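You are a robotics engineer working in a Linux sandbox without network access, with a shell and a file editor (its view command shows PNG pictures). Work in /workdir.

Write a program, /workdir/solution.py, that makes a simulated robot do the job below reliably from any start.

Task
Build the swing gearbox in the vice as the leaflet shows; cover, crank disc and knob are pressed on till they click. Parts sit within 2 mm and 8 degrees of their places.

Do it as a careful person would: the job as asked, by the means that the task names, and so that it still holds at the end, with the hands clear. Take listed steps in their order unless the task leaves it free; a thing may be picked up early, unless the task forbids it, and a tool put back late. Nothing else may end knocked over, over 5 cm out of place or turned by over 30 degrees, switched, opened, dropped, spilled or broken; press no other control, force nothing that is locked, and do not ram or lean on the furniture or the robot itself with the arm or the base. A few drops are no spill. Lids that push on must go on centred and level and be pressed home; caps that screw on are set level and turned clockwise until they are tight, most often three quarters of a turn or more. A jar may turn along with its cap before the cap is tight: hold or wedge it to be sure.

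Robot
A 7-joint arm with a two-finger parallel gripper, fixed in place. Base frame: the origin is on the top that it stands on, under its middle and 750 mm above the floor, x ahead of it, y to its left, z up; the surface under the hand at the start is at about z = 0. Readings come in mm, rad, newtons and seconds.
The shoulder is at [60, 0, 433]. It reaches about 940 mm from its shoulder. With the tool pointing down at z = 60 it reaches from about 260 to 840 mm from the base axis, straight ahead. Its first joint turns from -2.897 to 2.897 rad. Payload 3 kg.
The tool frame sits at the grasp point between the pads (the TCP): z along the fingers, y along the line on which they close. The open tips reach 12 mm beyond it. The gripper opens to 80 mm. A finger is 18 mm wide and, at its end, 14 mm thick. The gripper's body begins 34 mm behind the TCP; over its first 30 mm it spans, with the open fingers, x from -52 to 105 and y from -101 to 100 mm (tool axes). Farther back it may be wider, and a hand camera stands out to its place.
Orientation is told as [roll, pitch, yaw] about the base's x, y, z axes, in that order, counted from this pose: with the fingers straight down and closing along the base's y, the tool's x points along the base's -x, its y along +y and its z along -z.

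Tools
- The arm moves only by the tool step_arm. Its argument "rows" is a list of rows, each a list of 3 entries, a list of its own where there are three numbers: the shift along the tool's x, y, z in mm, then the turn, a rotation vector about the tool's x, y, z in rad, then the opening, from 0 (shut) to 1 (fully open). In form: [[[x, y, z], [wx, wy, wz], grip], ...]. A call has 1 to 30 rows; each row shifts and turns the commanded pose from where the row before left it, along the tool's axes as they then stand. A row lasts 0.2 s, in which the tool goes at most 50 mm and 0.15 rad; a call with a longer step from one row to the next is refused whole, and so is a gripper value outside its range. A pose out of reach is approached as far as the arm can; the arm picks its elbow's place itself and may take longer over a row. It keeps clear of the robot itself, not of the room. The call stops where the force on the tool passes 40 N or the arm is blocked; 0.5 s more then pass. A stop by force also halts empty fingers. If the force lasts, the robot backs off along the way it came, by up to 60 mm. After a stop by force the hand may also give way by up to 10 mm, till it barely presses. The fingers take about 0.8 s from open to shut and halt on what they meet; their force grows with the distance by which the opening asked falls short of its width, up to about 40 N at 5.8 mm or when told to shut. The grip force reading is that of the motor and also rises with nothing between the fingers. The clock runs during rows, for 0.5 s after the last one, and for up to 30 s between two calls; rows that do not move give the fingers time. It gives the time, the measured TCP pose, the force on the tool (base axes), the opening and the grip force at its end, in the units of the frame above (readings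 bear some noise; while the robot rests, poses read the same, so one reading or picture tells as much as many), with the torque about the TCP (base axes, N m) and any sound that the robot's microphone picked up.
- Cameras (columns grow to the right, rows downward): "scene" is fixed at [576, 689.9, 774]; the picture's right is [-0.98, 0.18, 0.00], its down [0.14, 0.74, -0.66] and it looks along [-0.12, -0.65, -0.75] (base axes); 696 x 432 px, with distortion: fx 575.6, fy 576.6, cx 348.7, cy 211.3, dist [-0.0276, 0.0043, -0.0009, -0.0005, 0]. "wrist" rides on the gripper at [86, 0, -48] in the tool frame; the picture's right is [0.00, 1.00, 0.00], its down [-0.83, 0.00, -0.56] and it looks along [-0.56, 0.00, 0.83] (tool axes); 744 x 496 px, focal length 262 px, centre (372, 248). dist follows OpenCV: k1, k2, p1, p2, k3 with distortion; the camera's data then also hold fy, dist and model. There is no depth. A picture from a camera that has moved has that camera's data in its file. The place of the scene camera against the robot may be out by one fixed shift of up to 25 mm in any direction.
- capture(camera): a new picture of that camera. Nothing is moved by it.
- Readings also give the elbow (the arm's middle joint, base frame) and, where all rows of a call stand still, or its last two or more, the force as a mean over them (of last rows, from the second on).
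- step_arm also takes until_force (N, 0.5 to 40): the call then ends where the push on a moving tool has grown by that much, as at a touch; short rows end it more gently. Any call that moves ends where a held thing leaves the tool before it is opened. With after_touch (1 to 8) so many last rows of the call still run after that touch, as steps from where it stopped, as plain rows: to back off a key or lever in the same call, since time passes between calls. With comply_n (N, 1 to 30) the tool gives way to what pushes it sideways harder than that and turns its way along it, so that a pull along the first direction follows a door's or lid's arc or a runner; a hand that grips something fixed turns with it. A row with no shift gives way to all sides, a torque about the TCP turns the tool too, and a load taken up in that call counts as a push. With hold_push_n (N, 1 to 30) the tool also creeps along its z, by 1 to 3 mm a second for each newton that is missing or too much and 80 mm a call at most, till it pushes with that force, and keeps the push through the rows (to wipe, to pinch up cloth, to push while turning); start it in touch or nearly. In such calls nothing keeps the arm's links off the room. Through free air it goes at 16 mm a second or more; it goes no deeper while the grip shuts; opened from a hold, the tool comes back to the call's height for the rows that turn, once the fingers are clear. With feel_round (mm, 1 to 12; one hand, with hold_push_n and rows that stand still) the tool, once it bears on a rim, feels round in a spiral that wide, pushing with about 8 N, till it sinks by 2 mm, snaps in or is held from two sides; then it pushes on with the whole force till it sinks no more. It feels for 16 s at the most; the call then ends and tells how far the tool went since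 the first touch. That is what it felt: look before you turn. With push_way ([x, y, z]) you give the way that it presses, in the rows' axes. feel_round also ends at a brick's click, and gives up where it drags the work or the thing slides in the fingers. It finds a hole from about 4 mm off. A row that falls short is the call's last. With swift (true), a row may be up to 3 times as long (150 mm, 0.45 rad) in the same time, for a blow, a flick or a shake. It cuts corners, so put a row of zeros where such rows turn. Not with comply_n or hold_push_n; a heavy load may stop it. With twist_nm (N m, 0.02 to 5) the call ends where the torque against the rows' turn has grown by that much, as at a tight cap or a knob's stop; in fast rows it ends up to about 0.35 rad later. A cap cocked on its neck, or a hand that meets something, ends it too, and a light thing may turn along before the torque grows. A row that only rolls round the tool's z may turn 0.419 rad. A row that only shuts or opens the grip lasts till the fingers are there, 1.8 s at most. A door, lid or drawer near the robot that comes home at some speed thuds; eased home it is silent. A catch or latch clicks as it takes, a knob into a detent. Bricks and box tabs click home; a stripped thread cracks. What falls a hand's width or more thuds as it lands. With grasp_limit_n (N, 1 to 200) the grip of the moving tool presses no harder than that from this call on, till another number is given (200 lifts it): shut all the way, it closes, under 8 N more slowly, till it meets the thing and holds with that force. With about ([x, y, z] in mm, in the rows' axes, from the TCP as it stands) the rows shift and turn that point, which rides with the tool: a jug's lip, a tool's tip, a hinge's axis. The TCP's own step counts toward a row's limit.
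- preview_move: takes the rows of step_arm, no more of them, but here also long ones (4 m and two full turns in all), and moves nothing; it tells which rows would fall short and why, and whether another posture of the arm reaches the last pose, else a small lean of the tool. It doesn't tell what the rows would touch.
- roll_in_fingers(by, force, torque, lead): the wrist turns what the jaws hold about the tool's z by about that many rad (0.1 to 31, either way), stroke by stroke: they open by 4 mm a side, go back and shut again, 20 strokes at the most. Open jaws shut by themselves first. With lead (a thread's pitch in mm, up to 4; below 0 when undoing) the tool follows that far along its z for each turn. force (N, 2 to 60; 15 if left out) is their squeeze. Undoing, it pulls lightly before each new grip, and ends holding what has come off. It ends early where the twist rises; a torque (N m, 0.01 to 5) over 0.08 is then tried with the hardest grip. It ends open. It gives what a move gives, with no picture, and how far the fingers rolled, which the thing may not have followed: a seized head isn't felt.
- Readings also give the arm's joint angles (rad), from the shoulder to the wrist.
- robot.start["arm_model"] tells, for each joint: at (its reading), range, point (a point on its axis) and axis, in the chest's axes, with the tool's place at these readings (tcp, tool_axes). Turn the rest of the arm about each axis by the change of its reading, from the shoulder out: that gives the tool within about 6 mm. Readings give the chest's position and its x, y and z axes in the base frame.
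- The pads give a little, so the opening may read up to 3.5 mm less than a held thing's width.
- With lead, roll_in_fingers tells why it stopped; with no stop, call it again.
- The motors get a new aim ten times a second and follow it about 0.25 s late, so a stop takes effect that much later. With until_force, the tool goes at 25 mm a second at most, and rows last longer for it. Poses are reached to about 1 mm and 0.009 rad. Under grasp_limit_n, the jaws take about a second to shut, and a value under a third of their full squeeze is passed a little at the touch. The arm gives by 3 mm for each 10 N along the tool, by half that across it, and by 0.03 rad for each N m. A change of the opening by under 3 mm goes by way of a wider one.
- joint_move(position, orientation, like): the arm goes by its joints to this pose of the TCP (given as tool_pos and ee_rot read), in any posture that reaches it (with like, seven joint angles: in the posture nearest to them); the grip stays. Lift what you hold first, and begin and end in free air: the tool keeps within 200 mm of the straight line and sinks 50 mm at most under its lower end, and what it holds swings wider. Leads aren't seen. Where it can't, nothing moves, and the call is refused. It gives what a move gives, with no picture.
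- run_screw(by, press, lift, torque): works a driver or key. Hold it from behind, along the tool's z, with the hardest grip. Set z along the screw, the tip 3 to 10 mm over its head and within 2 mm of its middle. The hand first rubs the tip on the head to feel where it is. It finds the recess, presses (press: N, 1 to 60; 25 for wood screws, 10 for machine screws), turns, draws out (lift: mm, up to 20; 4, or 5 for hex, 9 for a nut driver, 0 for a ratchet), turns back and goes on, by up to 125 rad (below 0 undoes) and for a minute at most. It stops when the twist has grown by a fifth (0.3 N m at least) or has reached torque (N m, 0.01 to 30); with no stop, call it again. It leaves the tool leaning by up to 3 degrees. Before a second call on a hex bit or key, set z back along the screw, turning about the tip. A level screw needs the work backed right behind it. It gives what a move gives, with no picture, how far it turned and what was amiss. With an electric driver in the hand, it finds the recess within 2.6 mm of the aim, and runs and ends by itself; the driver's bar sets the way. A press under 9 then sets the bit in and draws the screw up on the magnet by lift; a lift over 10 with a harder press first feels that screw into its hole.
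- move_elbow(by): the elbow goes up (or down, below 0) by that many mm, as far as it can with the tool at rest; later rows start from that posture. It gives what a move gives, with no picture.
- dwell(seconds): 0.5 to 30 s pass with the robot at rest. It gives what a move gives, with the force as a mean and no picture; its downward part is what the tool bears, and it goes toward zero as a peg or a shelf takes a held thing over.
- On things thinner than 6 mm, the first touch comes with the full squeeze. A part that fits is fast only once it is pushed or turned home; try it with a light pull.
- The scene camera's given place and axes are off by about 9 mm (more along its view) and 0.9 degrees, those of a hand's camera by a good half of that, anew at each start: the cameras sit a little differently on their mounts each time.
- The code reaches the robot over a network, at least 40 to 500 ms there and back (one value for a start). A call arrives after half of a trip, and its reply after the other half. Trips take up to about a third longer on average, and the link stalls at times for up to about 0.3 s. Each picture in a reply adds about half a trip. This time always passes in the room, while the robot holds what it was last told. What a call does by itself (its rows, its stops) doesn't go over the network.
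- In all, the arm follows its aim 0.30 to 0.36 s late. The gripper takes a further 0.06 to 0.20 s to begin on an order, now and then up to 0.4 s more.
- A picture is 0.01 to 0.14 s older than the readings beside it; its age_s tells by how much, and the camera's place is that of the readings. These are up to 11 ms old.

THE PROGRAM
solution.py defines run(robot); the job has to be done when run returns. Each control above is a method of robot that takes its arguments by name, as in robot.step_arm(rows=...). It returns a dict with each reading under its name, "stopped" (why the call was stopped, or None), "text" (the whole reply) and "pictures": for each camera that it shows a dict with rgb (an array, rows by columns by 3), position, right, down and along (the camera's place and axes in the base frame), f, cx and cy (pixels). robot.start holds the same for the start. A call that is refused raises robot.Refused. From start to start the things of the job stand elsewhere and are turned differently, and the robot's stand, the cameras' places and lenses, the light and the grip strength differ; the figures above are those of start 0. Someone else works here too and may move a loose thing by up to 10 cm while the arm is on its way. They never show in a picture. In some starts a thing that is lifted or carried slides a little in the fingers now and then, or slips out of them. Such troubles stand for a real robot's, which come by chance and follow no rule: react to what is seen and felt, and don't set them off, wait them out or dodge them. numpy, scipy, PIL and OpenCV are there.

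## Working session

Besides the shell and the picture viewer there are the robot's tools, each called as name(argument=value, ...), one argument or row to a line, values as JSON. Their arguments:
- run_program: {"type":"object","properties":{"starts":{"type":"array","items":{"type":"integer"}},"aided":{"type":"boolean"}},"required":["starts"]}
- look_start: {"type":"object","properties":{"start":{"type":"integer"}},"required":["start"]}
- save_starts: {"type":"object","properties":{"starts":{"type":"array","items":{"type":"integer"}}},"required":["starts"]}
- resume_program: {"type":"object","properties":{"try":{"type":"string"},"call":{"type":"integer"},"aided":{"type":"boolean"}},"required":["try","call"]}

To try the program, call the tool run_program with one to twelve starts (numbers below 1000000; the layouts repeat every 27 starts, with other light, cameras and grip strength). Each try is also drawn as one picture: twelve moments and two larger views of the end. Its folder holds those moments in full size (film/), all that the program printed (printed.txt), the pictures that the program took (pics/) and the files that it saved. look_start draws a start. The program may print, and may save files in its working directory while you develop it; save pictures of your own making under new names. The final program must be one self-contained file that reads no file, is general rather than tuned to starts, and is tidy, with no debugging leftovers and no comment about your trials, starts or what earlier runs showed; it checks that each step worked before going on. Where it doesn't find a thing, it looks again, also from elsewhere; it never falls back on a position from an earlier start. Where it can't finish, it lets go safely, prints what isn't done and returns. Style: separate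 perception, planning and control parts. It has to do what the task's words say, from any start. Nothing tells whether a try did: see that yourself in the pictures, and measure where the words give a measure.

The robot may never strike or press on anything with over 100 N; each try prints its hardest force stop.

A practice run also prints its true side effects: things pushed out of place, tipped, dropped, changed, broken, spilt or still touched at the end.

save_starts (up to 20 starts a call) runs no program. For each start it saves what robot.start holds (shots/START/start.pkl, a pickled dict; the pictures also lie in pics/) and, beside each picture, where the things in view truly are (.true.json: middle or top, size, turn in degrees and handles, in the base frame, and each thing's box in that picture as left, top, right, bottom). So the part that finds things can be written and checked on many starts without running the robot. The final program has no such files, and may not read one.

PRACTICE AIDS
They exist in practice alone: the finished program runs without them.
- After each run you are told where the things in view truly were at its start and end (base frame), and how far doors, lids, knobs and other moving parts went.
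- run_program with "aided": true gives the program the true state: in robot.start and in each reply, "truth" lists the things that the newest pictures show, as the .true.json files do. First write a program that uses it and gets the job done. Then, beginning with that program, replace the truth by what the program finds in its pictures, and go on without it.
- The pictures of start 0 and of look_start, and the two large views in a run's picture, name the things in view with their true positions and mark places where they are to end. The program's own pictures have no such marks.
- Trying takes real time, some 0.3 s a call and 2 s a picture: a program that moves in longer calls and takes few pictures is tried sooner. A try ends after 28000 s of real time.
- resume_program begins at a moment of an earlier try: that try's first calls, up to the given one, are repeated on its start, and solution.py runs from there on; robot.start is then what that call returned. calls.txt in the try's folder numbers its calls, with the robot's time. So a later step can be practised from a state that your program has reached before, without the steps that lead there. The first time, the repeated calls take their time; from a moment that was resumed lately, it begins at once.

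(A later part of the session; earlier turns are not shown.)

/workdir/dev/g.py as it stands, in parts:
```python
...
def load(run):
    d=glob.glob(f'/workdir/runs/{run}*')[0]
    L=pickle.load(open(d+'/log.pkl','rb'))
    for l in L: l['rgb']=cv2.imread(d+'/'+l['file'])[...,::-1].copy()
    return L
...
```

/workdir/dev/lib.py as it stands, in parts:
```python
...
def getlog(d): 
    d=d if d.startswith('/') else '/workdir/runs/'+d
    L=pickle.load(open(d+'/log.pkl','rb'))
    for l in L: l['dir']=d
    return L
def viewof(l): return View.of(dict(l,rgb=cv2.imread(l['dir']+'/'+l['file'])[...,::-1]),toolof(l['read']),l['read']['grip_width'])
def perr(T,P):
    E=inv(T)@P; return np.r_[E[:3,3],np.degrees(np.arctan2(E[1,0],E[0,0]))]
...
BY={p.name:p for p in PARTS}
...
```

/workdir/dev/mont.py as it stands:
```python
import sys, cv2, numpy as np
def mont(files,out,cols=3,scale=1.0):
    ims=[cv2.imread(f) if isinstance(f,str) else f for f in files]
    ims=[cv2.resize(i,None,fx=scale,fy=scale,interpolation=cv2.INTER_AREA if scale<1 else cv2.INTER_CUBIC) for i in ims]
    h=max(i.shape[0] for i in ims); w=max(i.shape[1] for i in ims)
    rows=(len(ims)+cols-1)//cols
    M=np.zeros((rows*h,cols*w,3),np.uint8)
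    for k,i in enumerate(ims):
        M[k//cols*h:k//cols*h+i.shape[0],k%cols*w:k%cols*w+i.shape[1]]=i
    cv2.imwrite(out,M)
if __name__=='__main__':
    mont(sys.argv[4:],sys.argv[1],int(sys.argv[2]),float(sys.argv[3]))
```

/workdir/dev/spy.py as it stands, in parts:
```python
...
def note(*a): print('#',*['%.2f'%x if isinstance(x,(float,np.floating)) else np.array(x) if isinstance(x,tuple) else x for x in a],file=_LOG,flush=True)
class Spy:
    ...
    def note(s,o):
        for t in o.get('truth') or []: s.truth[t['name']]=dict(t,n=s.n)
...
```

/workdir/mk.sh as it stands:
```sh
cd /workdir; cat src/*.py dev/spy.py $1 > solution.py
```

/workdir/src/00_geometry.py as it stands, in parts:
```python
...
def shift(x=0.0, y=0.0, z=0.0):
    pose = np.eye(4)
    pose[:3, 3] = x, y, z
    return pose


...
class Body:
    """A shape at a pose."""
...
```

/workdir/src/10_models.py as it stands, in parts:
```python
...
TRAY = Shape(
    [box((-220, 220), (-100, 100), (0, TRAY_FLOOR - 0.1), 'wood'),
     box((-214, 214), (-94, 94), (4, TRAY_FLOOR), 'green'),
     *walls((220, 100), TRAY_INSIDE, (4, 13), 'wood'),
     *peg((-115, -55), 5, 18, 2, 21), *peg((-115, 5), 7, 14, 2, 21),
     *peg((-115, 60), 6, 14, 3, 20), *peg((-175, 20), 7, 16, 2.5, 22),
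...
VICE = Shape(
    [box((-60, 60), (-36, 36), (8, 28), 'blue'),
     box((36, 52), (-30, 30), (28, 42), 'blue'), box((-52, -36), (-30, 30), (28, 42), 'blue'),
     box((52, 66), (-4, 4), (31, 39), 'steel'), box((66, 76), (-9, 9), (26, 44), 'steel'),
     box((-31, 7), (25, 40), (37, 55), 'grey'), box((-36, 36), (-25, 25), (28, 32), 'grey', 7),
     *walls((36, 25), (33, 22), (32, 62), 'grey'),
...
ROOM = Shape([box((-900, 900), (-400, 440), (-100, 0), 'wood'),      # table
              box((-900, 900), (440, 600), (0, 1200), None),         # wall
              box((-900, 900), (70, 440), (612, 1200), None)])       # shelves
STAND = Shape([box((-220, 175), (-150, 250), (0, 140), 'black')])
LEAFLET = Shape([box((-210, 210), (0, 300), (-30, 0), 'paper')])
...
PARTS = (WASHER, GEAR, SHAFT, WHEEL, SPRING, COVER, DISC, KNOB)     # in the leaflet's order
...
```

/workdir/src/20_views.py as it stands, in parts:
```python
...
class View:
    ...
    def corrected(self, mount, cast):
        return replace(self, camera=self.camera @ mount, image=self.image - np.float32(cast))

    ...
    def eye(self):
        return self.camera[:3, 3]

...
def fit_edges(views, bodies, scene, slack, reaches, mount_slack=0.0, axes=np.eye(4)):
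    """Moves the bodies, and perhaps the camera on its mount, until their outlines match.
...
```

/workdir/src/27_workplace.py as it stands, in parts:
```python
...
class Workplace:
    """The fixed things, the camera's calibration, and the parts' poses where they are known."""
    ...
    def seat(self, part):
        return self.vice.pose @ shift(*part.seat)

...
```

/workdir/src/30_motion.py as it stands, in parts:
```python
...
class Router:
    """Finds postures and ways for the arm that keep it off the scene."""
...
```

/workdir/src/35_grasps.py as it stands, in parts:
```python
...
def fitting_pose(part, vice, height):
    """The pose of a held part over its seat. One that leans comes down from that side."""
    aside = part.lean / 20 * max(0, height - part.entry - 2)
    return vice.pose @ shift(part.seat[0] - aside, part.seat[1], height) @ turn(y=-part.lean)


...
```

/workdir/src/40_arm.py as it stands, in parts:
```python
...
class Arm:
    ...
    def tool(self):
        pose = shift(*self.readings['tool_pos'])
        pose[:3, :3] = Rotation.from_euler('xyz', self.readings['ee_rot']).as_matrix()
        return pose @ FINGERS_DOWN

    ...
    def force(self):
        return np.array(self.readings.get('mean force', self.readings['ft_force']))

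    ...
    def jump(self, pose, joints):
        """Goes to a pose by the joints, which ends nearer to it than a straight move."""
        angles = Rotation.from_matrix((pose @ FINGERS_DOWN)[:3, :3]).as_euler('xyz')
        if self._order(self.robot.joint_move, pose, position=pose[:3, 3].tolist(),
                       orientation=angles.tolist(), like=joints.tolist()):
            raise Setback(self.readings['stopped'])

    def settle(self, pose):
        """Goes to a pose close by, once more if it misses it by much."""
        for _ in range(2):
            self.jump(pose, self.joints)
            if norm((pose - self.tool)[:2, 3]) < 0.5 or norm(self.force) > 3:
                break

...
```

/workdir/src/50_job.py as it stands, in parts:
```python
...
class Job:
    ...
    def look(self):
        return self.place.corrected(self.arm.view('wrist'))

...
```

```bash
cd /workdir; sed -n '/^238 /,$p' runs/020_start1/notes.txt | cut -c1-130; sed -n '246,252p' runs/020_start1/calls.txt | cut -c1-300
```

```text
238 insert/look x074.png
239 319s insert/release/set_opening [11.8  0.1 84.5] y130 F [-1.  0.  0.] w 26.7 q3 -0.0 
240 321s insert/release/slide [ 10.5   1.4 115.7] y130 F [-1. -0.  0.] w 26.7 q3 0.0 
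241 323s inspect/set_opening [ 10.5   1.3 115.8] y130 F [-0. -0.  1.] w 79.9 q3 0.0 
242 324s inspect/look_at/go/jump [ 20.6 -11.4  99.1] y130 F [-0.  0.  0.] w 79.9 q3 -0.0 
243 inspect/look_at/look x075.png
244 325s inspect/look_at/go/jump [ 19.6 -10.9 134.2] y130 F [1. 0. 0.] w 79.9 q3 0.0 
245 327s inspect/look_at/go/jump [ 39.8 114.6 134.3] y130 F [0. 1. 0.] w 79.9 q3 0.3 
246 328s inspect/look_at/go/jump [ 40.1 114.6  99.6] y130 F [-1.  0. -1.] w 79.9 q3 0.3 
247 inspect/look_at/look x076.png
# inspect 1.10 [ 0.41  0.13 -0.21] 1.69 -2.79
248 330s set_opening [ 40.  114.5  99.5] y130 F [ 0. -0.  1.] w 79.9 q3 0.3 
249 331s locate/look_at/go/jump [61.  25.9 94.6] y121 F [-2.  1. -1.] w 80.0 q3 0.0  heard: pop
250 333s locate/look_at/go/jump [ 82.1 -61.7  98.8] y130 F [-1. -0. -0.] w 79.9 q3 -0.0 
251 locate/look_at/look x077.png
252 335s locate/look_at/go/jump [209.1 -66.3  99.1] y130 F [ 1. -0.  0.] w 79.9 q3 0.0 
253 locate/look_at/look x078.png
254 337s locate/look_at/go/jump [228.6  59.9  99.1] y130 F [ 0. -0.  0.] w 79.9 q3 -0.0 
255 locate/look_at/look x079.png
# grasp pull knob False 179.24 139.24
256 341s pick/set_opening [228.6  59.8  99.1] y130 F [ 0. -1. -0.] w 24.5 q3 -0.0 
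257 344s pick/go/jump [200.2 -85.1  58.9] y90 F [ 1.  0. -0.] w 24.5 q3 -0.0 
258 pick/look x080.png
# pregrasp 0.95 [ 0.1  -1.15 -0.02]
259 346s pick/slide [199.8 -64.8  35.4] y90 F [-0.  0.  1.] w 24.5 q3 -0.0 
260 347s pick/settle/jump [200.3 -62.7  32.4] y90 F [-0.  0.  1.] w 24.5 q3 -0.0 
261 348s pick/set_opening [200.4 -62.7  32.6] y90 F [1. 1. 1.] w 11.4 q3 -0.0 
262 pick/look x081.png
263 350s pick/slide [198.7 -63.5  65.1] y90 F [ 0.  1. -1.] w 11.4 q3 -0.0 
264 pick/look x082.png
265 352s set_down/go/jump [198.4 -64.2  94. ] y90 F [-0.  1.  1.] w 11.4 q3 -0.0 
266 357s set_down/go/jump [   0.2 -170.2   94.4] y-45 F [ 0.  0. -0.] w 11.4 q3 -0.0 
267 358s set_down/go/jump [   0.5 -170.3   27.5] y-45 F [ 0. -0. -0.] w 11.4 q3 -0.0 
268 set_down/look x083.png
269 360s set_down/slide [   0.8 -170.8   15.1] y-45 F [ 0. -0. -0.] w 11.4 q3 0.0 
270 361s set_down/release/set_opening [   0.6 -170.7   15. ] y-45 F [ 0.  0. -0.] w 20.4 q3 0.0 
271 363s set_down/release/slide [  19.6 -190.9   37.7] y-45 F [0. 0. 1.] w 20.4 q3 -0.0 
272 365s set_opening [  19.6 -190.8   37.6] y-45 F [-1.  1.  0.] w 79.8 q3 -0.0 
273 367s locate/look_at/go/jump [  22.1 -191.9   99.1] y-45 F [-0. -0.  0.] w 79.8 q3 0.0 
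274 locate/look_at/look x084.png
275 369s locate/look_at/go/jump [  99.7 -202.6   99.5] y-75 F [ 0. -0.  0.] w 79.8 q3 -0.0 
276 locate/look_at/look x085.png
277 373s locate/look_at/go/jump [  82.4 -233.2   99.3] y15 F [-0.  0. -0.] w 79.8 q3 0.0 
278 locate/look_at/look x086.png
# grasp pull knob False 92.39 151.61
279 376s pick/set_opening [  82.4 -233.2   99.2] y15 F [-0. -0. -1.] w 28.5 q3 0.0 
280 382s pick/go/jump [ -29.9 -143.8   94.6] y-47 F [ 0. -0. -0.] w 28.5 q3 -0.0 
281 384s pick/go/jump [ -30.1 -143.4   46.8] y-47 F [0. 0. 0.] w 28.5 q3 -0.0 
282 pick/look x087.png
# pregrasp -7.83 [0. 0. 0.]
283 386s set_opening [ -30.1 -143.4   46.7] y-47 F [ 0. -0. -0.] w 79.8 q3 -0.0 
284 388s locate/look_at/go/jump [ -30.5 -143.    94. ] y-47 F [-0. -0.  1.] w 79.8 q3 -0.0 
285 395s locate/look_at/go/jump [ -24.2 -150.2   98.9] y-47 F [ 0. -0.  0.] w 79.8 q3 -0.0 
286 locate/look_at/look x088.png
287 397s locate/look_at/go/jump [ 103.4 -147.7   99.3] y-47 F [ 0. -1. -0.] w 79.8 q3 -0.0 
288 locate/look_at/look x089.png
289 399s locate/look_at/go/jump [  25.3 -272.3   98.8] y-17 F [-0. -0. -0.] w 79.8 q3 -0.0 
290 locate/look_at/look x090.png
291 401s locate/look_at/go/jump [ -70.7 -236.1   99.5] y-17 F [ 0.  1. -0.] w 79.8 q3 -0.0 
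292 locate/look_at/look x091.png
293 403s locate/look_at/go/jump [-49.4 -96.4  98.8] y-17 F [ 0. -1.  0.] w 79.8 q3 -0.0 
294 locate/look_at/look x092.png
295 406s locate/look_at/go/jump [  1.6 -85.7  99.5] y73 F [-0.  1. -0.] w 79.8 q3 0.0 
296 locate/look_at/look x093.png
# grasp pull knob False 92.19 143.81
297 410s pick/set_opening [  1.4 -86.   99.2] y73 F [ 0.  0. -1.] w 29.1 q3 0.0 
298 414s pick/go/jump [-125.  -149.3   46. ] y59 F [0. 1. 1.] w 29.1 q3 -0.0 
299 pick/look x094.png
# pregrasp 4.17 [ 0.06 -0.05  0.18]
300 416s pick/slide [-114.4 -132.9   20. ] y60 F [ 0.  0. -0.] w 29.1 q3 -0.0 
301 417s pick/settle/jump [-114.5 -131.8   17.8] y60 F [ 0.  1. -0.] w 29.1 q3 0.0 
302 419s pick/set_opening [-114.5 -131.8   17.7] y60 F [-0.  1.  1.] w 15.5 q3 0.0 
303 pick/look x095.png
304 420s pick/slide [-113.9 -131.9   52.4] y60 F [-0.  1.  0.] w 15.5 q3 0.0 
305 pick/look x096.png
306 422s set_down/go/jump [-113.2 -132.8   94.1] y60 F [0. 1. 0.] w 15.5 q3 0.0 
# REFUSED joint_move it found no way there; nothing moved
# cpu 49.30
246 328.0 s joint_move
247 328.1 s capture
248 329.6 s step_arm
249 331.4 s joint_move
250 332.8 s joint_move
251 332.9 s capture
252 334.9 s joint_move
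```

View /workdir/runs/020_start1/film.png

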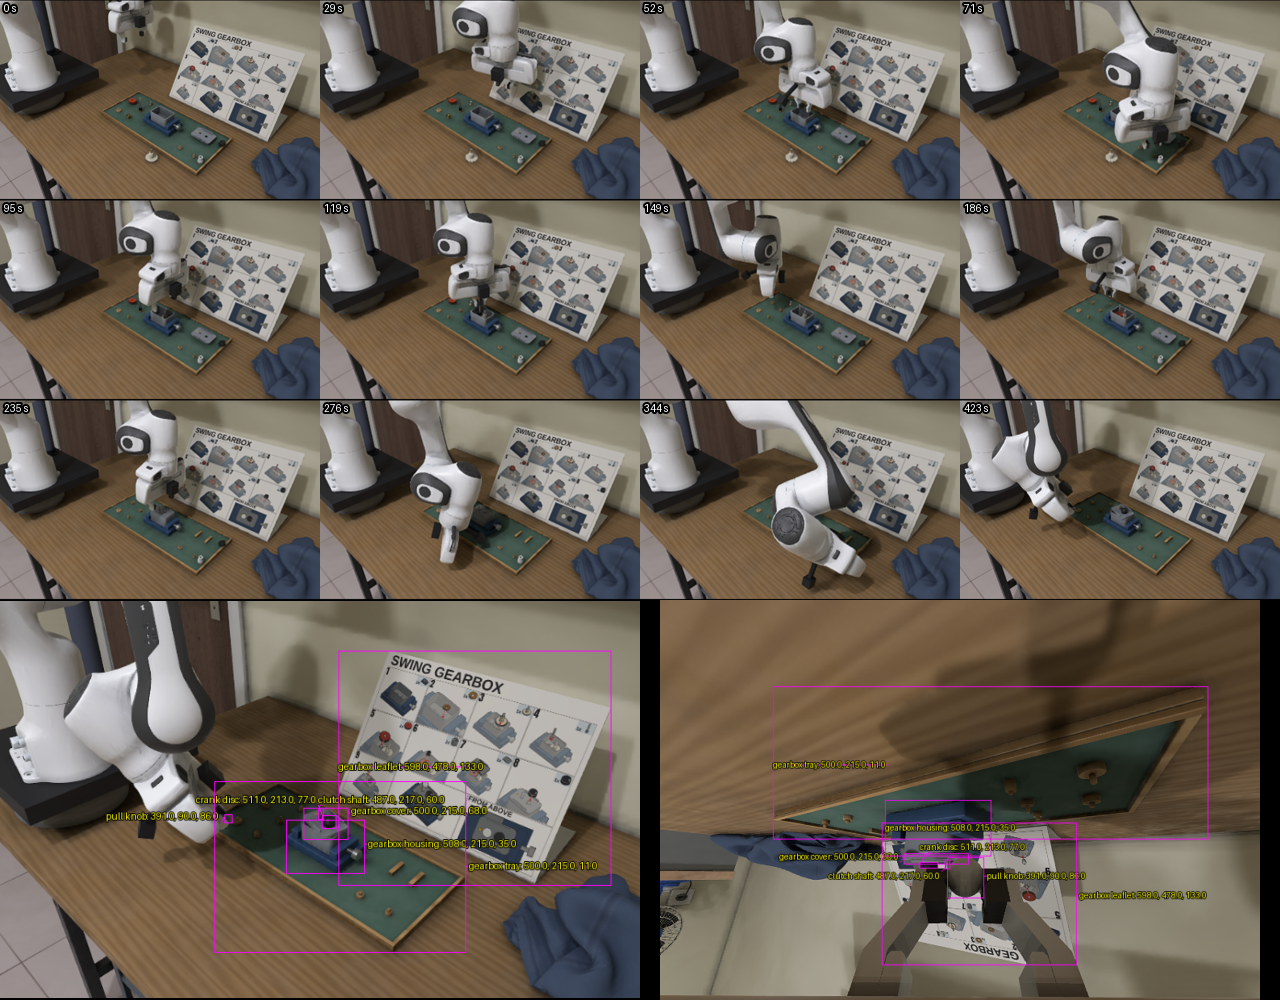

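```bash
cd /workdir; cat > dev/resume.py <<'E'


def resumed(robot,run_name,call):
    """A Job in the state that the last capture at or before this call logged."""
    L=[l for l in _pk.load(open(f'/workdir/runs/{run_name}/log.pkl','rb')) if l['n']<=call]; s=L[-1]['state']
    n=int(run_name.split('start')[1].split('_')[0]); by={p.name:p for p in PARTS}
    try: st=_pk.load(open(f'/workdir/runs/{run_name}/start.pkl','rb'))
    except OSError: st=_pk.load(open(f'/workdir/shots/{n}/start.pkl','rb'))
    spy=Spy(robot); spy.start=st; job=Job(spy)
    job.arm.readings=spy.dwell(seconds=0.5); job.arm.aim=job.arm.tool
    job.arm.grip=0.0 if s['part'] else job.arm.opening/80
    pl=job.place=Workplace.__new__(Workplace)
    pl.tray,pl.vice,pl.mount,pl.cast=Body(TRAY,s['tray']),Body(VICE,s['vice']),s['mount'],s['cast']
    pl.obstacles=[Body(ROOM,s['tray']),Body(STAND,np.eye(4)),Body(LEAFLET,s['leaflet'])]
    pl.poses={by[k]:v for k,v in s['poses'].items()}; pl.doubtful=set(by[k] for k in s.get('doubtful',()))
    job.router=Router(job.kinematics,pl.tray); job.part=s['part'] and by[s['part']]; job.held=s['held']; job.fitted=[by[k] for k in s['fitted']]
    return job,spy
def run(robot):
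    job,spy=resumed(robot,*FROM)
    try: experiment(job,spy)
    except Exception: note(_tb.format_exc()); raise
    finally: _pk.dump(spy.log,open('log.pkl','wb'))
E
cat > /tmp/e.py <<'E'
FROM=('020_start14',30)
def experiment(job,spy):
    arm,part=job.arm,job.part
    def tool_at(h,o): return job.place.vice.pose@shift(*o)@inv(job.place.vice.pose)@fitting_pose(part,job.place.vice,h)@inv(job.held)
    for o in [(0,0),(0,.4),(0,-.4),(0,.8),(0,-.8),(-.4,0),(-.8,0),(0,1.3),(0,-1.3),(-1.3,0),(0,2),(0,-2),(-2,0),(0,3),(0,0)]:
        arm.settle(tool_at(part.entry+2,o)); a=(inv(job.place.vice.pose)@arm.tool@job.held)[:3,3]-(*part.seat[:2],0)
        arm.jump(tool_at(41.5,o),arm.joints); b=(inv(job.place.vice.pose)@arm.tool@job.held)[:3,3]-(*part.seat[:2],0)
        arm.readings=spy.dwell(seconds=0.5)
        note('P',o,a,b,arm.force@job.place.vice.pose[:3,:3])
    note(list(arm.readings)); note(arm.readings['text'])
    job.look()
E
grep -n "insert/look" runs/020_start14/notes.txt | head -30 | tr '\n' ' '; sh mk.sh "dev/resume.py /tmp/e.py"
```

```text
29:27 insert/look x011.png 32:30 insert/look x012.png 38:34 insert/look x013.png 68:61 insert/look x022.png 71:64 insert/look x023.png 77:68 insert/look x024.png 100:88 insert/look x030.png 103:91 insert/look x031.png 108:94 insert/look x032.png 133:116 insert/look x038.png 136:119 insert/look x039.png 141:122 insert/look x040.png 168:146 insert/look x046.png 171:149 insert/look x047.png 176:152 insert/look x048.png 199:172 insert/look x054.png 202:175 insert/look x055.png 207:178 insert/look x056.png 239:207 insert/look x065.png 242:210 insert/look x066.png 247:213 insert/look x067.png 277:240 insert/look x076.png 280:243 insert/look x077.png 286:247 insert/look x078.png 
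```

resume_program(
  try="020_start14",
  call=30,
  aided=true,
)

```text
start 14: the program ran to its end; ended at 99 s after 52 calls; force stops 0; side effects: gb washer is still touched; picture: runs/021_start14/film.png
truly, at the start (base frame, mm): thrust washer middle [335.0, 210.0, 20.0], turned 0.0 degrees; crank gear middle [486.0, 144.0, 21.0], turned -60.0 degrees; clutch shaft middle [335.0, 270.0, 42.0], turned 0.0 degrees; worm wheel middle [275.0, 285.0, 20.0], turned 0.0 degrees; clutch spring middle [335.0, 325.0, 20.0], turned 0.0 degrees; gearbox cover middle [595.0, 305.0, 21.0], turned 0.0 degrees; crank disc middle [556.0, 121.0, 8.0], turned 176.0 degrees; pull knob middle [437.0, 362.0, 24.0], turned -91.0 degrees; gearbox housing middle [458.0, 265.0, 35.0], turned 0.0 degrees
truly, at the end (base frame, mm): crank gear middle [486.0, 144.0, 21.0], turned -60.0 degrees; clutch shaft middle [335.0, 270.0, 42.0], turned 0.0 degrees; worm wheel middle [275.0, 285.0, 20.0], turned 0.0 degrees; clutch spring middle [335.0, 325.0, 20.0], turned 0.0 degrees; gearbox cover middle [595.0, 305.0, 21.0], turned 0.0 degrees; gearbox housing middle [458.0, 265.0, 35.0], turned 0.0 degrees; gearbox tray middle [450.0, 265.0, 11.0], turned 0.0 degrees; gearbox leaflet middle [559.0, 545.0, 133.0], turned -7.0 degrees
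```

```bash
cd /workdir; grep -vE "^[0-9]+ " runs/021_start14/notes.txt | cut -c1-250
```

```text
# P [0 0] [ 0.16 -0.04 46.72] [ 0.39 -0.04 41.52] [ 0.01 -0.04  0.  ]
# P [0.  0.4] [-0.24  0.64 46.22] [ 0.29  0.46 41.32] [ 0.33 -0.09 -0.31]
# P [ 0.  -0.4] [-0.04 -0.44 45.42] [ 0.59 -0.44 41.72] [ 0.01 -0.03  0.04]
# P [0.  0.8] [-0.22  0.56 45.62] [ 0.39  0.46 41.92] [ 0.27 -0.39 -0.05]
# P [ 0.  -0.8] [ 0.07 -0.44 45.72] [ 0.39 -0.44 41.62] [ 0.13 -0.05 -0.26]
# P [-0.4  0. ] [-0.33  0.16 46.02] [-0.11  0.26 42.02] [0.59 0.2  0.3 ]
# P [-0.8  0. ] [-1.14  0.16 46.02] [-0.51  0.16 42.42] [ 1.15 -0.15  0.08]
# P [0.  1.3] [-0.14  1.26 45.82] [ 0.29  0.73 43.02] [-0.13 -2.74  2.01]
# P [ 0.  -1.3] [-0.44 -1.44 45.62] [ 0.09 -0.62 42.82] [0.2  2.28 2.14]
# P [-1.3  0. ] [-1.44 -0.14 45.22] [-0.81 -0.24 42.72] [ 2.33 -0.13  1.95]
# P [0 2] [-0.54  2.06 45.72] [ 0.09  0.53 43.02] [-0.43 -2.78  3.63]
# P [ 0 -2] [-0.24 -2.44 45.62] [-0.12 -2.22 44.72] [-1.79 -1.6   7.82]
# P [-2  0] [-1.64  0.36 45.62] [-2.11  0.26 44.42] [ 0.64 -0.22  3.58]
# P [0 3] [-0.02  2.66 46.22] [ 0.09  3.04 44.82] [-1.82 -1.2   7.84]
# P [0 0] [ 0.27 -0.34 45.82] [ 0.39 -0.04 41.82] [ 0.19 -0.16 -0.27]
# ['stopped', 'text', 'time_s', 'tool_pos', 'ee_rot', 'ft_force', 'mean force', 'ft_torque', 'grip_width', 'grip_force', 'joint angles', 'elbow', 'chest position', 'chest axes', 'truth', 'pictures']
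# time_s: 98.3
tool_pos: [460.2, 264.7, 54.4]
ee_rot: [-0.066, -0.001, 1.569]
ft_force: [-0.2, 0.6, 0.5]
mean force: [0.19, -0.16, -0.27]
ft_torque: [-0.01, -0.01, 0.01]
grip_width: 14.0
grip_force: 28.9
joint angles: [0.541, 0.67, -0.014, 2.358, -0.405, 0.059, -0.635]
elbow: [283.7, 133.0, 632.7]
chest position: [0.1, 0.1, 433.0]
chest axes: [[1.0, 0.0, 0.0], [0.0, 1.0, 0.0], [0.0, 0.0, 1.0]]
```

```bash
cd /workdir; for s in 0 14 1; do sed -n '/^28 /,/^38 /p' runs/020_start$s/notes.txt | grep -v look| cut -c1-130; done; cat > dev/t_vice.py <<'E'
from lib import *
for d in sys.argv[1:]:
    L=getlog(d); print(d)
    for i,l in enumerate(L):
        if not l['state'] or not l['tag'].startswith(('insert','inspect')): continue
        s=l['state']; v=viewof(l).corrected(s['mount'],s['cast'])
        if l['tag'].startswith('insert') and L[i-1]['tag'].startswith('insert'): continue
        scene=[Body(BY[k].shape,P) for k,P in s['poses'].items()]+([Body(BY[s['part']].shape,v.tool@s['held'])] if s['part'] else [])
        [b],[sh],_=fit_edges([v],[Body(VICE,s['vice'])],scene,(3,3,0,0,0,2),(6,4,2,1.5))
        print(i,l['part'],l['tag'],perr(s['vice'],b.pose),'%.2f'%sh)
E
python dev/t_vice.py 020_start0 020_start14
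```

```text
28 51s insert/slide [10.6 -0.5 62.9] y-90 F [ 0.  0. -0.] w 13.8 q3 -0.0 
29 52s insert/settle/jump [10.   0.3 59.9] y-90 F [-0. -0. -0.] w 13.8 q3 -0.0 
31 53s insert/settle/jump [10.   0.3 54.7] y-90 F [-0.  0.  0.] w 13.8 q3 -0.0 
# entry [0 0] [-0.1  0.3  0.4] [-0.09 -0.05  9.37]
32 54s insert/slide [10.   0.3 54.8] y-90 F [-0.  1.  1.] w 13.8 q3 -0.0 
# seat [] [-0.04 -0.23 -0.02] [-0.09 -0.05  9.47]
34 57s insert/release/set_opening [10.   0.3 54.7] y-90 F [ 0.  1. -0.] w 16.8 q3 -0.0 
35 59s insert/release/slide [ 8.6 -0.2 89.1] y-90 F [-1.  1. -0.] w 16.8 q3 0.0 
36 61s inspect/set_opening [ 8.5 -0.1 89.1] y-90 F [-0. -0.  0.] w 79.8 q3 0.0 
28 46s insert/slide [ 9.6 -0.2 61.4] y90 F [ 2. -1.  1.] w 14.3 q3 -0.0 
29 47s insert/settle/jump [10.3  0.1 59.4] y90 F [0. 0. 0.] w 14.3 q3 -0.0 
31 48s insert/settle/jump [10.7  0.2 54.3] y90 F [ 0.  0. -0.] w 14.3 q3 -0.0 
32 49s insert/settle/jump [10.5  0.2 53.9] y90 F [ 1. -0.  0.] w 14.3 q3 -0.0 
# entry [0 0] [ 0.6 -0.1  0.1] [0.37 0.06 9.02]
33 50s insert/slide [10.5  0.2 53.9] y90 F [-0.  1. -1.] w 14.3 q3 -0.0 
# seat [] [-0.19  0.16  0.11] [0.37 0.06 9.02]
35 52s insert/release/set_opening [ 9.6  0.6 54.9] y90 F [-4.  2.  3.] w 17.3 q3 -0.0 
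36 54s insert/release/slide [ 7.2 -0.1 89.4] y90 F [-0. -0. -1.] w 17.9 q3 0.0 
37 55s inspect/set_opening [ 7.4 -0.3 89.8] y90 F [0. 0. 1.] w 79.6 q3 0.0 
28 46s insert/slide [ 9.1 -1.  61.4] y90 F [-0.  1.  1.] w 14.1 q3 -0.0 
29 47s insert/settle/jump [ 9.6 -0.3 59.3] y90 F [-0.  1. -0.] w 14.1 q3 -0.0 
31 48s insert/settle/jump [ 9.9  0.2 55.2] y90 F [1. 1. 3.] w 14.0 q3 -0.0 
# entry [0 0] [1.1 0.9 2.8] [-0.17  0.49 10.38]
32 49s insert/slide [ 9.9  0.2 55.1] y90 F [2. 2. 3.] w 14.0 q3 -0.0 
# seat [] [1.43 1.51 2.07] [-0.19  0.49 10.28]
34 50s insert/release/set_opening [ 9.7 -0.  53.8] y90 F [-0. -0. -0.] w 16.8 q3 -0.0 
35 52s insert/release/slide [ 7.8 -0.2 88.6] y90 F [ 0.  0. -0.] w 16.9 q3 0.0 
36 54s inspect/set_opening [ 7.6 -0.1 88.6] y90 F [0. 0. 1.] w 79.7 q3 0.0 
020_start0
11 thrust washer insert/look [0.17 0.15 0.   0.01] 0.80
14 thrust washer inspect/look_at/look [-0.29  0.17  0.    0.23] 0.70
15 thrust washer inspect/look_at/look [-0.27  0.19  0.    0.01] 0.57
22 crank gear insert/look [-0.74 -0.15  0.    0.18] 0.77
25 crank gear inspect/look_at/look [2.38 0.29 0.   0.11] 0.96
26 crank gear inspect/look_at/look [-0.48  0.45  0.    0.02] 0.77
30 clutch shaft insert/look [2.43 0.15 0.   0.1 ] 0.94
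33 clutch shaft inspect/look_at/look [2.58 0.2  0.   0.06] 0.88
34 clutch shaft inspect/look_at/look [-0.5  -0.06  0.   -0.38] 0.76
38 worm wheel insert/look [ 2.47 -0.15  0.    0.03] 0.91
41 worm wheel inspect/look_at/look [2.38 0.3  0.   0.11] 0.92
42 worm wheel inspect/look_at/look [-0.5  -0.03  0.   -0.14] 0.80
46 clutch spring insert/look [2.45 0.07 0.   0.13] 0.83
49 clutch spring inspect/look_at/look [ 2.45 -0.06  0.    0.09] 0.92
50 clutch spring inspect/look_at/look [-0.5  -0.06  0.    0.02] 0.66
54 gearbox cover insert/look [-0.57  0.02  0.    0.09] 0.79
57 gearbox cover inspect/look_at/look [ 1.52  0.09  0.   -0.29] 0.95
58 gearbox cover inspect/look_at/look [2.72 0.36 0.   0.03] 1.00
65 crank disc insert/look [-0.74 -0.06  0.    0.05] 0.84
68 crank disc inspect/look_at/look [-2.42 -0.27  0.    0.12] 0.90
69 crank disc inspect/look_at/look [-1.4   0.41  0.    0.17] 0.70
76 pull knob insert/look [ 0.26  0.5   0.   -0.13] 0.89
79 pull knob inspect/look_at/look [0.2  0.65 0.   0.04] 0.92
80 pull knob inspect/look_at/look [ 5.9   0.55  0.   -2.97] 0.71
020_start14
11 thrust washer insert/look [-0.16  0.32  0.   -0.11] 0.95
14 thrust washer inspect/look_at/look [-0.05  0.39  0.    0.01] 0.89
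15 thrust washer inspect/look_at/look [ 0.1   0.12  0.   -0.21] 0.86
22 crank gear insert/look [-0.06 -0.14  0.    0.11] 0.91
25 crank gear inspect/look_at/look [-0.27 -0.05  0.   -0.03] 0.99
26 crank gear inspect/look_at/look [-0.09 -0.39  0.   -0.1 ] 0.88
30 clutch shaft insert/look [ 0.02 -0.32  0.   -0.09] 0.97
33 clutch shaft inspect/look_at/look [ 0.41 -0.15  0.   -0.07] 0.98
34 clutch shaft inspect/look_at/look [ 0.17 -0.08  0.   -0.01] 0.92
38 worm wheel insert/look [-0.22  0.14  0.   -0.  ] 0.94
41 worm wheel inspect/look_at/look [-0.25  0.13  0.   -0.11] 0.96
42 worm wheel inspect/look_at/look [-0.64 -0.29  0.   -0.11] 0.94
46 clutch spring insert/look [ 0.02  0.09  0.   -0.02] 1.00
49 clutch spring inspect/look_at/look [0.18 0.29 0.   0.25] 0.95
50 clutch spring inspect/look_at/look [ 0.02  0.21  0.   -0.17] 0.94
54 gearbox cover insert/look [-0.14 -0.02  0.    0.02] 0.96
57 gearbox cover inspect/look_at/look [ 0.11 -0.02  0.    0.17] 1.00
58 gearbox cover inspect/look_at/look [-0.01  0.01  0.   -0.02] 1.00
65 crank disc insert/look [-0.12 -0.18  0.    0.05] 0.96
68 crank disc inspect/look_at/look [-0.16  0.09  0.   -0.61] 0.98
69 crank disc inspect/look_at/look [-5.66  0.19  0.    0.48] 0.89
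76 pull knob insert/look [-0.35 -0.16  0.   -0.05] 1.00
79 pull knob inspect/look_at/look [2.31 0.36 0.   0.02] 0.85
80 pull knob inspect/look_at/look [0.03 0.81 0.   0.04] 1.00
```

```bash
cd /workdir; python - <<'E'
p='dev/resume.py'; s=open(p).read()
s=s.replace("def resumed(robot,run_name,call):","def resumed(robot,run_name):").replace('''    L=[l for l in''','''    C=[l.split() for l in open(f'/workdir/runs/{run_name}/calls.txt') if l[0].isdigit()]
    call=int(min(C[::-1],key=lambda c:abs(float(c[1])-robot.dwell(seconds=0.5)['time_s']+0.5) if 0 else abs(float(c[1])-NOW))[0]); note('resumed at',call)
    L=[l for l in''').replace("abs(float(c[1])-robot.dwell(seconds=0.5)['time_s']+0.5) if 0 else ","").replace("    C=[l.split()","    NOW=robot.dwell(seconds=0.5)['time_s']-0.6\n    C=[l.split()").replace("*FROM","FROM").replace("if l[0].isdigit()]","if l[0].isdigit() and 'capture' in l]")
open(p,'w').write(s)
E
cat > /tmp/e.py <<'E'
FROM='020_start14'
def experiment(job,spy):
    arm,part=job.arm,job.part; note(part.name)
    def tool_at(h,o): return job.place.vice.pose@shift(*o)@inv(job.place.vice.pose)@fitting_pose(part,job.place.vice,h)@inv(job.held)
    def at(): return (inv(job.place.vice.pose)@arm.tool@job.held)[:3,3]-(*part.seat[:2],0)
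    for o in [(0,1),(0,-1),(1,0),(-1,0),(0,1.6),(0,-1.6),(1.6,0),(-1.6,0),(0,2.3),(-2.3,0),(0,-3.2)]:
        arm.settle(tool_at(part.entry+2,o)); a=at()
        arm.jump(tool_at(part.entry-3.5,o),arm.joints); b=at(); F=arm.force@job.place.vice.pose[:3,:3]
        arm.jump(tool_at(part.entry-4,b[:2]),arm.joints); c=at()
        note('P',a.round(1),b.round(1),F.round(0),c.round(1),(arm.force@job.place.vice.pose[:3,:3]).round(0),arm.sounds)
E
sh mk.sh "dev/resume.py /tmp/e.py"
```

```text
(no output)
```

resume_program(
  try="020_start14",
  call=91,
)

```text
start 14: the program ran to its end; ended at 161 s after 36 calls; force stops 0; side effects: gb shaft is still touched; picture: runs/022_start14/film.png
truly, at the start (base frame, mm): thrust washer middle [335.0, 210.0, 20.0], turned 0.0 degrees; crank gear middle [486.0, 144.0, 21.0], turned -60.0 degrees; clutch shaft middle [335.0, 270.0, 42.0], turned 0.0 degrees; worm wheel middle [275.0, 285.0, 20.0], turned 0.0 degrees; clutch spring middle [335.0, 325.0, 20.0], turned 0.0 degrees; gearbox cover middle [595.0, 305.0, 21.0], turned 0.0 degrees; crank disc middle [556.0, 121.0, 8.0], turned 176.0 degrees; pull knob middle [437.0, 362.0, 24.0], turned -91.0 degrees; gearbox housing middle [458.0, 265.0, 35.0], turned 0.0 degrees
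truly, at the end (base frame, mm): crank gear middle [461.0, 265.0, 56.0], turned -42.0 degrees; clutch shaft middle [437.0, 261.0, 68.0], turned -12.0 degrees; worm wheel middle [275.0, 285.0, 20.0], turned 0.0 degrees; clutch spring middle [335.0, 325.0, 20.0], turned 0.0 degrees; gearbox cover middle [595.0, 305.0, 21.0], turned 0.0 degrees; crank disc middle [556.0, 121.0, 8.0], turned 176.0 degrees; pull knob middle [437.0, 362.0, 24.0], turned -91.0 degrees; gearbox housing middle [458.0, 265.0, 35.0], turned 0.0 degrees; gearbox tray middle [450.0, 265.0, 11.0], turned 0.0 degrees; gearbox leaflet middle [559.0, 545.0, 133.0], turned -7.0 degrees
```

resume_program(
  try="020_start14",
  call=119,
)

```text
start 14: the program ran to its end; ended at 201 s after 38 calls; force stops 0; side effects: gb wheel is still touched; picture: runs/023_start14/film.png
truly, at the start (base frame, mm): thrust washer middle [335.0, 210.0, 20.0], turned 0.0 degrees; crank gear middle [486.0, 144.0, 21.0], turned -60.0 degrees; clutch shaft middle [335.0, 270.0, 42.0], turned 0.0 degrees; worm wheel middle [275.0, 285.0, 20.0], turned 0.0 degrees; clutch spring middle [335.0, 325.0, 20.0], turned 0.0 degrees; gearbox cover middle [595.0, 305.0, 21.0], turned 0.0 degrees; crank disc middle [556.0, 121.0, 8.0], turned 176.0 degrees; pull knob middle [437.0, 362.0, 24.0], turned -91.0 degrees; gearbox housing middle [458.0, 265.0, 35.0], turned 0.0 degrees
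truly, at the end (base frame, mm): crank gear middle [461.0, 265.0, 56.0], turned -42.0 degrees; clutch shaft middle [438.0, 266.0, 60.0], turned -10.0 degrees; worm wheel middle [439.0, 263.0, 92.0], turned -81.0 degrees; clutch spring middle [335.0, 325.0, 20.0], turned 0.0 degrees; gearbox cover middle [595.0, 305.0, 21.0], turned 0.0 degrees; pull knob middle [437.0, 362.0, 24.0], turned -91.0 degrees; gearbox housing middle [458.0, 265.0, 35.0], turned 0.0 degrees; gearbox tray middle [450.0, 265.0, 11.0], turned 0.0 degrees; gearbox leaflet middle [559.0, 545.0, 133.0], turned -7.0 degrees
```

resume_program(
  try="020_start14",
  call=149,
)

```text
start 14: the program ran to its end; ended at 238 s after 36 calls; force stops 0; side effects: gb spring is still touched; picture: runs/024_start14/film.png
truly, at the start (base frame, mm): thrust washer middle [335.0, 210.0, 20.0], turned 0.0 degrees; crank gear middle [486.0, 144.0, 21.0], turned -60.0 degrees; clutch shaft middle [335.0, 270.0, 42.0], turned 0.0 degrees; worm wheel middle [275.0, 285.0, 20.0], turned 0.0 degrees; clutch spring middle [335.0, 325.0, 20.0], turned 0.0 degrees; gearbox cover middle [595.0, 305.0, 21.0], turned 0.0 degrees; crank disc middle [556.0, 121.0, 8.0], turned 176.0 degrees; pull knob middle [437.0, 362.0, 24.0], turned -91.0 degrees; gearbox housing middle [458.0, 265.0, 35.0], turned 0.0 degrees
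truly, at the end (base frame, mm): crank gear middle [461.0, 265.0, 56.0], turned -42.0 degrees; clutch shaft middle [438.0, 266.0, 60.0], turned -10.0 degrees; worm wheel middle [437.0, 265.0, 46.0], turned -81.0 degrees; clutch spring middle [439.0, 263.0, 93.0], turned -62.0 degrees; gearbox cover middle [595.0, 305.0, 21.0], turned 0.0 degrees; crank disc middle [556.0, 121.0, 8.0], turned 176.0 degrees; pull knob middle [437.0, 362.0, 24.0], turned -91.0 degrees; gearbox housing middle [458.0, 265.0, 35.0], turned 0.0 degrees; gearbox tray middle [450.0, 265.0, 11.0], turned 0.0 degrees; gearbox leaflet middle [559.0, 545.0, 133.0], turned -7.0 degrees
```

resume_program(
  try="020_start14",
  call=210,
)

```text
start 14: the program ran to its end; ended at 316 s after 39 calls; force stops 0; side effects: gb crank is still touched; picture: runs/025_start14/film.png
truly, at the start (base frame, mm): thrust washer middle [335.0, 210.0, 20.0], turned 0.0 degrees; crank gear middle [486.0, 144.0, 21.0], turned -60.0 degrees; clutch shaft middle [335.0, 270.0, 42.0], turned 0.0 degrees; worm wheel middle [275.0, 285.0, 20.0], turned 0.0 degrees; clutch spring middle [335.0, 325.0, 20.0], turned 0.0 degrees; gearbox cover middle [595.0, 305.0, 21.0], turned 0.0 degrees; crank disc middle [556.0, 121.0, 8.0], turned 176.0 degrees; pull knob middle [437.0, 362.0, 24.0], turned -91.0 degrees; gearbox housing middle [458.0, 265.0, 35.0], turned 0.0 degrees
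truly, at the end (base frame, mm): crank gear middle [462.0, 265.0, 55.0], turned -46.0 degrees; gearbox cover middle [450.0, 265.0, 67.0], turned 0.0 degrees; crank disc middle [463.0, 263.0, 83.0], turned 1.0 degrees; pull knob middle [437.0, 362.0, 24.0], turned -91.0 degrees; gearbox housing middle [458.0, 265.0, 35.0], turned 0.0 degrees; gearbox tray middle [450.0, 265.0, 11.0], turned 0.0 degrees; gearbox leaflet middle [559.0, 545.0, 133.0], turned -7.0 degrees
```

```bash
cd /workdir; for r in 022 023 024 025; do grep -vE "^[0-9]+ " runs/${r}_start14/notes.txt | cut -c1-150; done
```

```text
# resumed at 91
# clutch shaft
# P [-0.1  1.1 43.1] [-0.   0.9 37.5] [-0.  1. -0.] [-0.   0.9 37.5] [ 0.  0. -0.] []
# P [-0.4 -1.1 42.5] [-0.2 -0.6 38.2] [0. 1. 1.] [-0.3 -0.5 37.3] [0. 0. 0.] []
# P [ 0.8 -0.2 42.9] [ 0.6  0.2 37.5] [-0.  1. -0.] [ 0.5  0.1 37.5] [0. 0. 0.] []
# P [-1.  -0.5 42.7] [-0.4 -0.1 37.5] [0. 1. 1.] [-0.4 -0.1 37.5] [ 1.  2. -0.] []
# P [ 0.   1.  42.6] [ 0.1  0.7 37.4] [ 0. -0.  0.] [ 0.1  0.7 37.4] [-0. -0.  0.] []
# P [-0.5 -1.6 42.9] [-0.1 -0.6 38.2] [-0.  3.  2.] [-0.3 -0.6 36.8] [0. 1. 0.] []
# P [ 1.9 -0.2 43.1] [ 1.1  0.1 37.9] [-2.  0.  2.] [ 1.1  0.1 36.8] [-1.  0. -0.] []
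# P [-1.3  0.2 42.8] [-1.   0.4 39.7] [-1. -1.  6.] [-0.5  0.2 38.4] [ 1. -0.  2.] []
# P [-0.2  2.2 43.1] [-0.4  2.4 39.6] [-2.  0.  5.] [-0.1  2.6 39.5] [-1. -0.  8.] []
# P [-2.7 -0.3 42.4] [-2.1  0.  39.8] [-1. -1.  7.] [-2.   0.1 39.8] [-1. -1.  6.] []
# P [ 0.2 -3.3 42.7] [ 0.4 -3.1 39.4] [ 0. -1.  5.] [ 0.4 -3.  39.4] [-3. -1.  8.] []
# resumed at 119
# worm wheel
# P [-0.1  0.5 90. ] [ 0.3  0.6 84.4] [-1. -0.  0.] [-0.2  0.5 83.6] [ 0.  1. -1.] []
# P [-0.  -0.7 90. ] [ 0.2 -0.5 84.7] [-0.  0. -0.] [ 0.  -0.5 83.6] [ 0. -1. -1.] []
# P [ 0.9 -0.4 90. ] [ 1.2 -0.3 84.2] [-1.  1. -1.] [ 1.1 -0.4 84.2] [ 0.  0. -0.] []
# P [-1.  -0.1 90. ] [-1.   0.1 84.5] [-1. -0. -1.] [-1.1  0.1 84.5] [ 0. -1. -0.] []
# P [-0.   1.3 89.7] [ 0.1  1.6 84.4] [-0.  0. -0.] [-0.   1.5 84.4] [ 0. -0.  0.] []
# P [-0.1 -2.  90.2] [-0.1 -2.1 84.8] [ 1. -0. -1.] [-0.3 -1.9 83.9] [ 0. -0. -0.] []
# P [ 1.9 -0.3 90. ] [ 1.9 -0.2 84.6] [1. 1. 1.] [ 1.8 -0.3 84.5] [-0. -1. -0.] []
# P [-1.8 -0.1 89.8] [-1.7 -0.1 84.3] [ 0. -0.  0.] [-1.7 -0.2 84.4] [ 1. -0.  0.] []
# P [-0.2  2.6 89.5] [-0.4  2.4 84. ] [ 1.  1. -0.] [-0.5  2.3 84. ] [-1. -1.  0.] []
# P [-1.8 -0.2 89.9] [-2.  -0.3 84.5] [-1.  0. -0.] [-2.1 -0.3 83.8] [-0. -0.  0.] []
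# P [-0.1 -3.2 89.6] [ 0.8 -2.3 87.9] [-0.  0.  9.] [ 1.9 -1.3 87.9] [-1.  0. 10.] []
# resumed at 149
# clutch spring
# P [ 0.   1.3 90.1] [-0.3  1.2 84.7] [-1. -1. -0.] [-0.3  0.8 83.5] [0. 0. 1.] []
# P [-0.2 -1.1 89.6] [-0.  -1.1 84.5] [ 0. -0.  0.] [-0.1 -1.1 84.3] [-0. -0. -0.] []
# P [ 0.9  0.3 89.6] [ 1.2  0.1 84.1] [0. 0. 1.] [ 1.1  0.  84. ] [-0. -0.  0.] []
# P [-0.9 -0.3 90.2] [-1.3 -0.4 84.7] [-1.  0.  1.] [-1.5 -0.3 83.7] [-0.  0. -1.] []
# P [ 0.2  1.9 90.1] [-0.   1.8 84.7] [ 0.  0. -0.] [ 0.1  1.7 83.7] [-0.  0. -0.] []
# P [ 0.1 -1.1 89.9] [ 0.  -1.2 84.2] [0. 1. 0.] [-0.1 -1.4 84. ] [0. 0. 0.] []
# P [ 1.9  0.  90.5] [ 1.6  0.3 84.1] [0. 0. 0.] [ 1.6  0.3 84.1] [ 0.  0. -1.] []
# P [-1.2  0.2 90.4] [-1.5  0.1 84.6] [-0.  1.  1.] [-1.4  0.  84. ] [1. 0. 1.] []
# P [-0.2  2.5 90.1] [ 1.   3.1 87.6] [-1. -0.  8.] [ 2.5  4.2 87.5] [ 0. -0.  9.] []
# P [-2.3  0.2 89.4] [-1.1  1.  87.8] [ 0. -1.  9.] [ 0.4  1.8 87.4] [-0. -1.  9.] []
# P [-0.1 -3.6 89.6] [ 0.9 -2.7 87.4] [-0.  0.  8.] [ 1.5 -2.  87.5] [-1. -1.  8.] []
# resumed at 210
# crank disc
# P [-0.6  1.2 78.2] [-0.6  1.1 72.6] [-0.  0.  0.] [-0.4  1.2 71.5] [-0.  1. -0.] []
# P [-0.  -1.1 77.9] [ 0.3 -0.9 72.4] [-0. -0.  1.] [ 0.3 -1.  71.4] [-0.  1. -1.] []
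# P [ 0.9  0.3 77.9] [ 0.7  0.4 72. ] [-0. -0.  0.] [ 0.8  0.5 72.2] [0. 0. 0.] []
# P [-0.9 -0.2 77.9] [-0.9 -0.2 72.5] [-0. -0.  0.] [-1.  -0.1 71.6] [1. 0. 0.] []
# P [-0.   1.2 78.1] [-0.1  1.4 72.4] [ 0.  0. -0.] [-0.   1.2 71.5] [-0.  0. -0.] []
# P [-0.3 -1.9 77.8] [-0.  -1.8 72.4] [ 0.  1. -1.] [-0.1 -1.9 72.4] [ 0.  1. -1.] []
# P [ 1.5 -0.2 77.8] [ 1.7 -0.2 72.1] [-0.  0.  0.] [ 1.8 -0.2 72.4] [-0. -1. -0.] []
# P [-1.8 -0.4 77.7] [-1.7 -0.2 72.3] [ 0. -0. -0.] [-1.7 -0.2 72.3] [0. 1. 0.] []
# P [-0.6  2.6 77.7] [-0.5  2.2 72. ] [ 1. -1. -0.] [-0.4  2.2 72.1] [-1. -0.  1.] []
# P [-2.6  0.2 78.1] [-1.2  0.7 75.7] [ 0. -1.  6.] [-1.4  1.  72.4] [ 0. -0.  0.] []
# P [-0.2 -3.1 78.4] [ 1.1 -2.3 75.8] [-0.  0.  6.] [ 1.8 -1.8 75.6] [-2. -0.  9.] []
```

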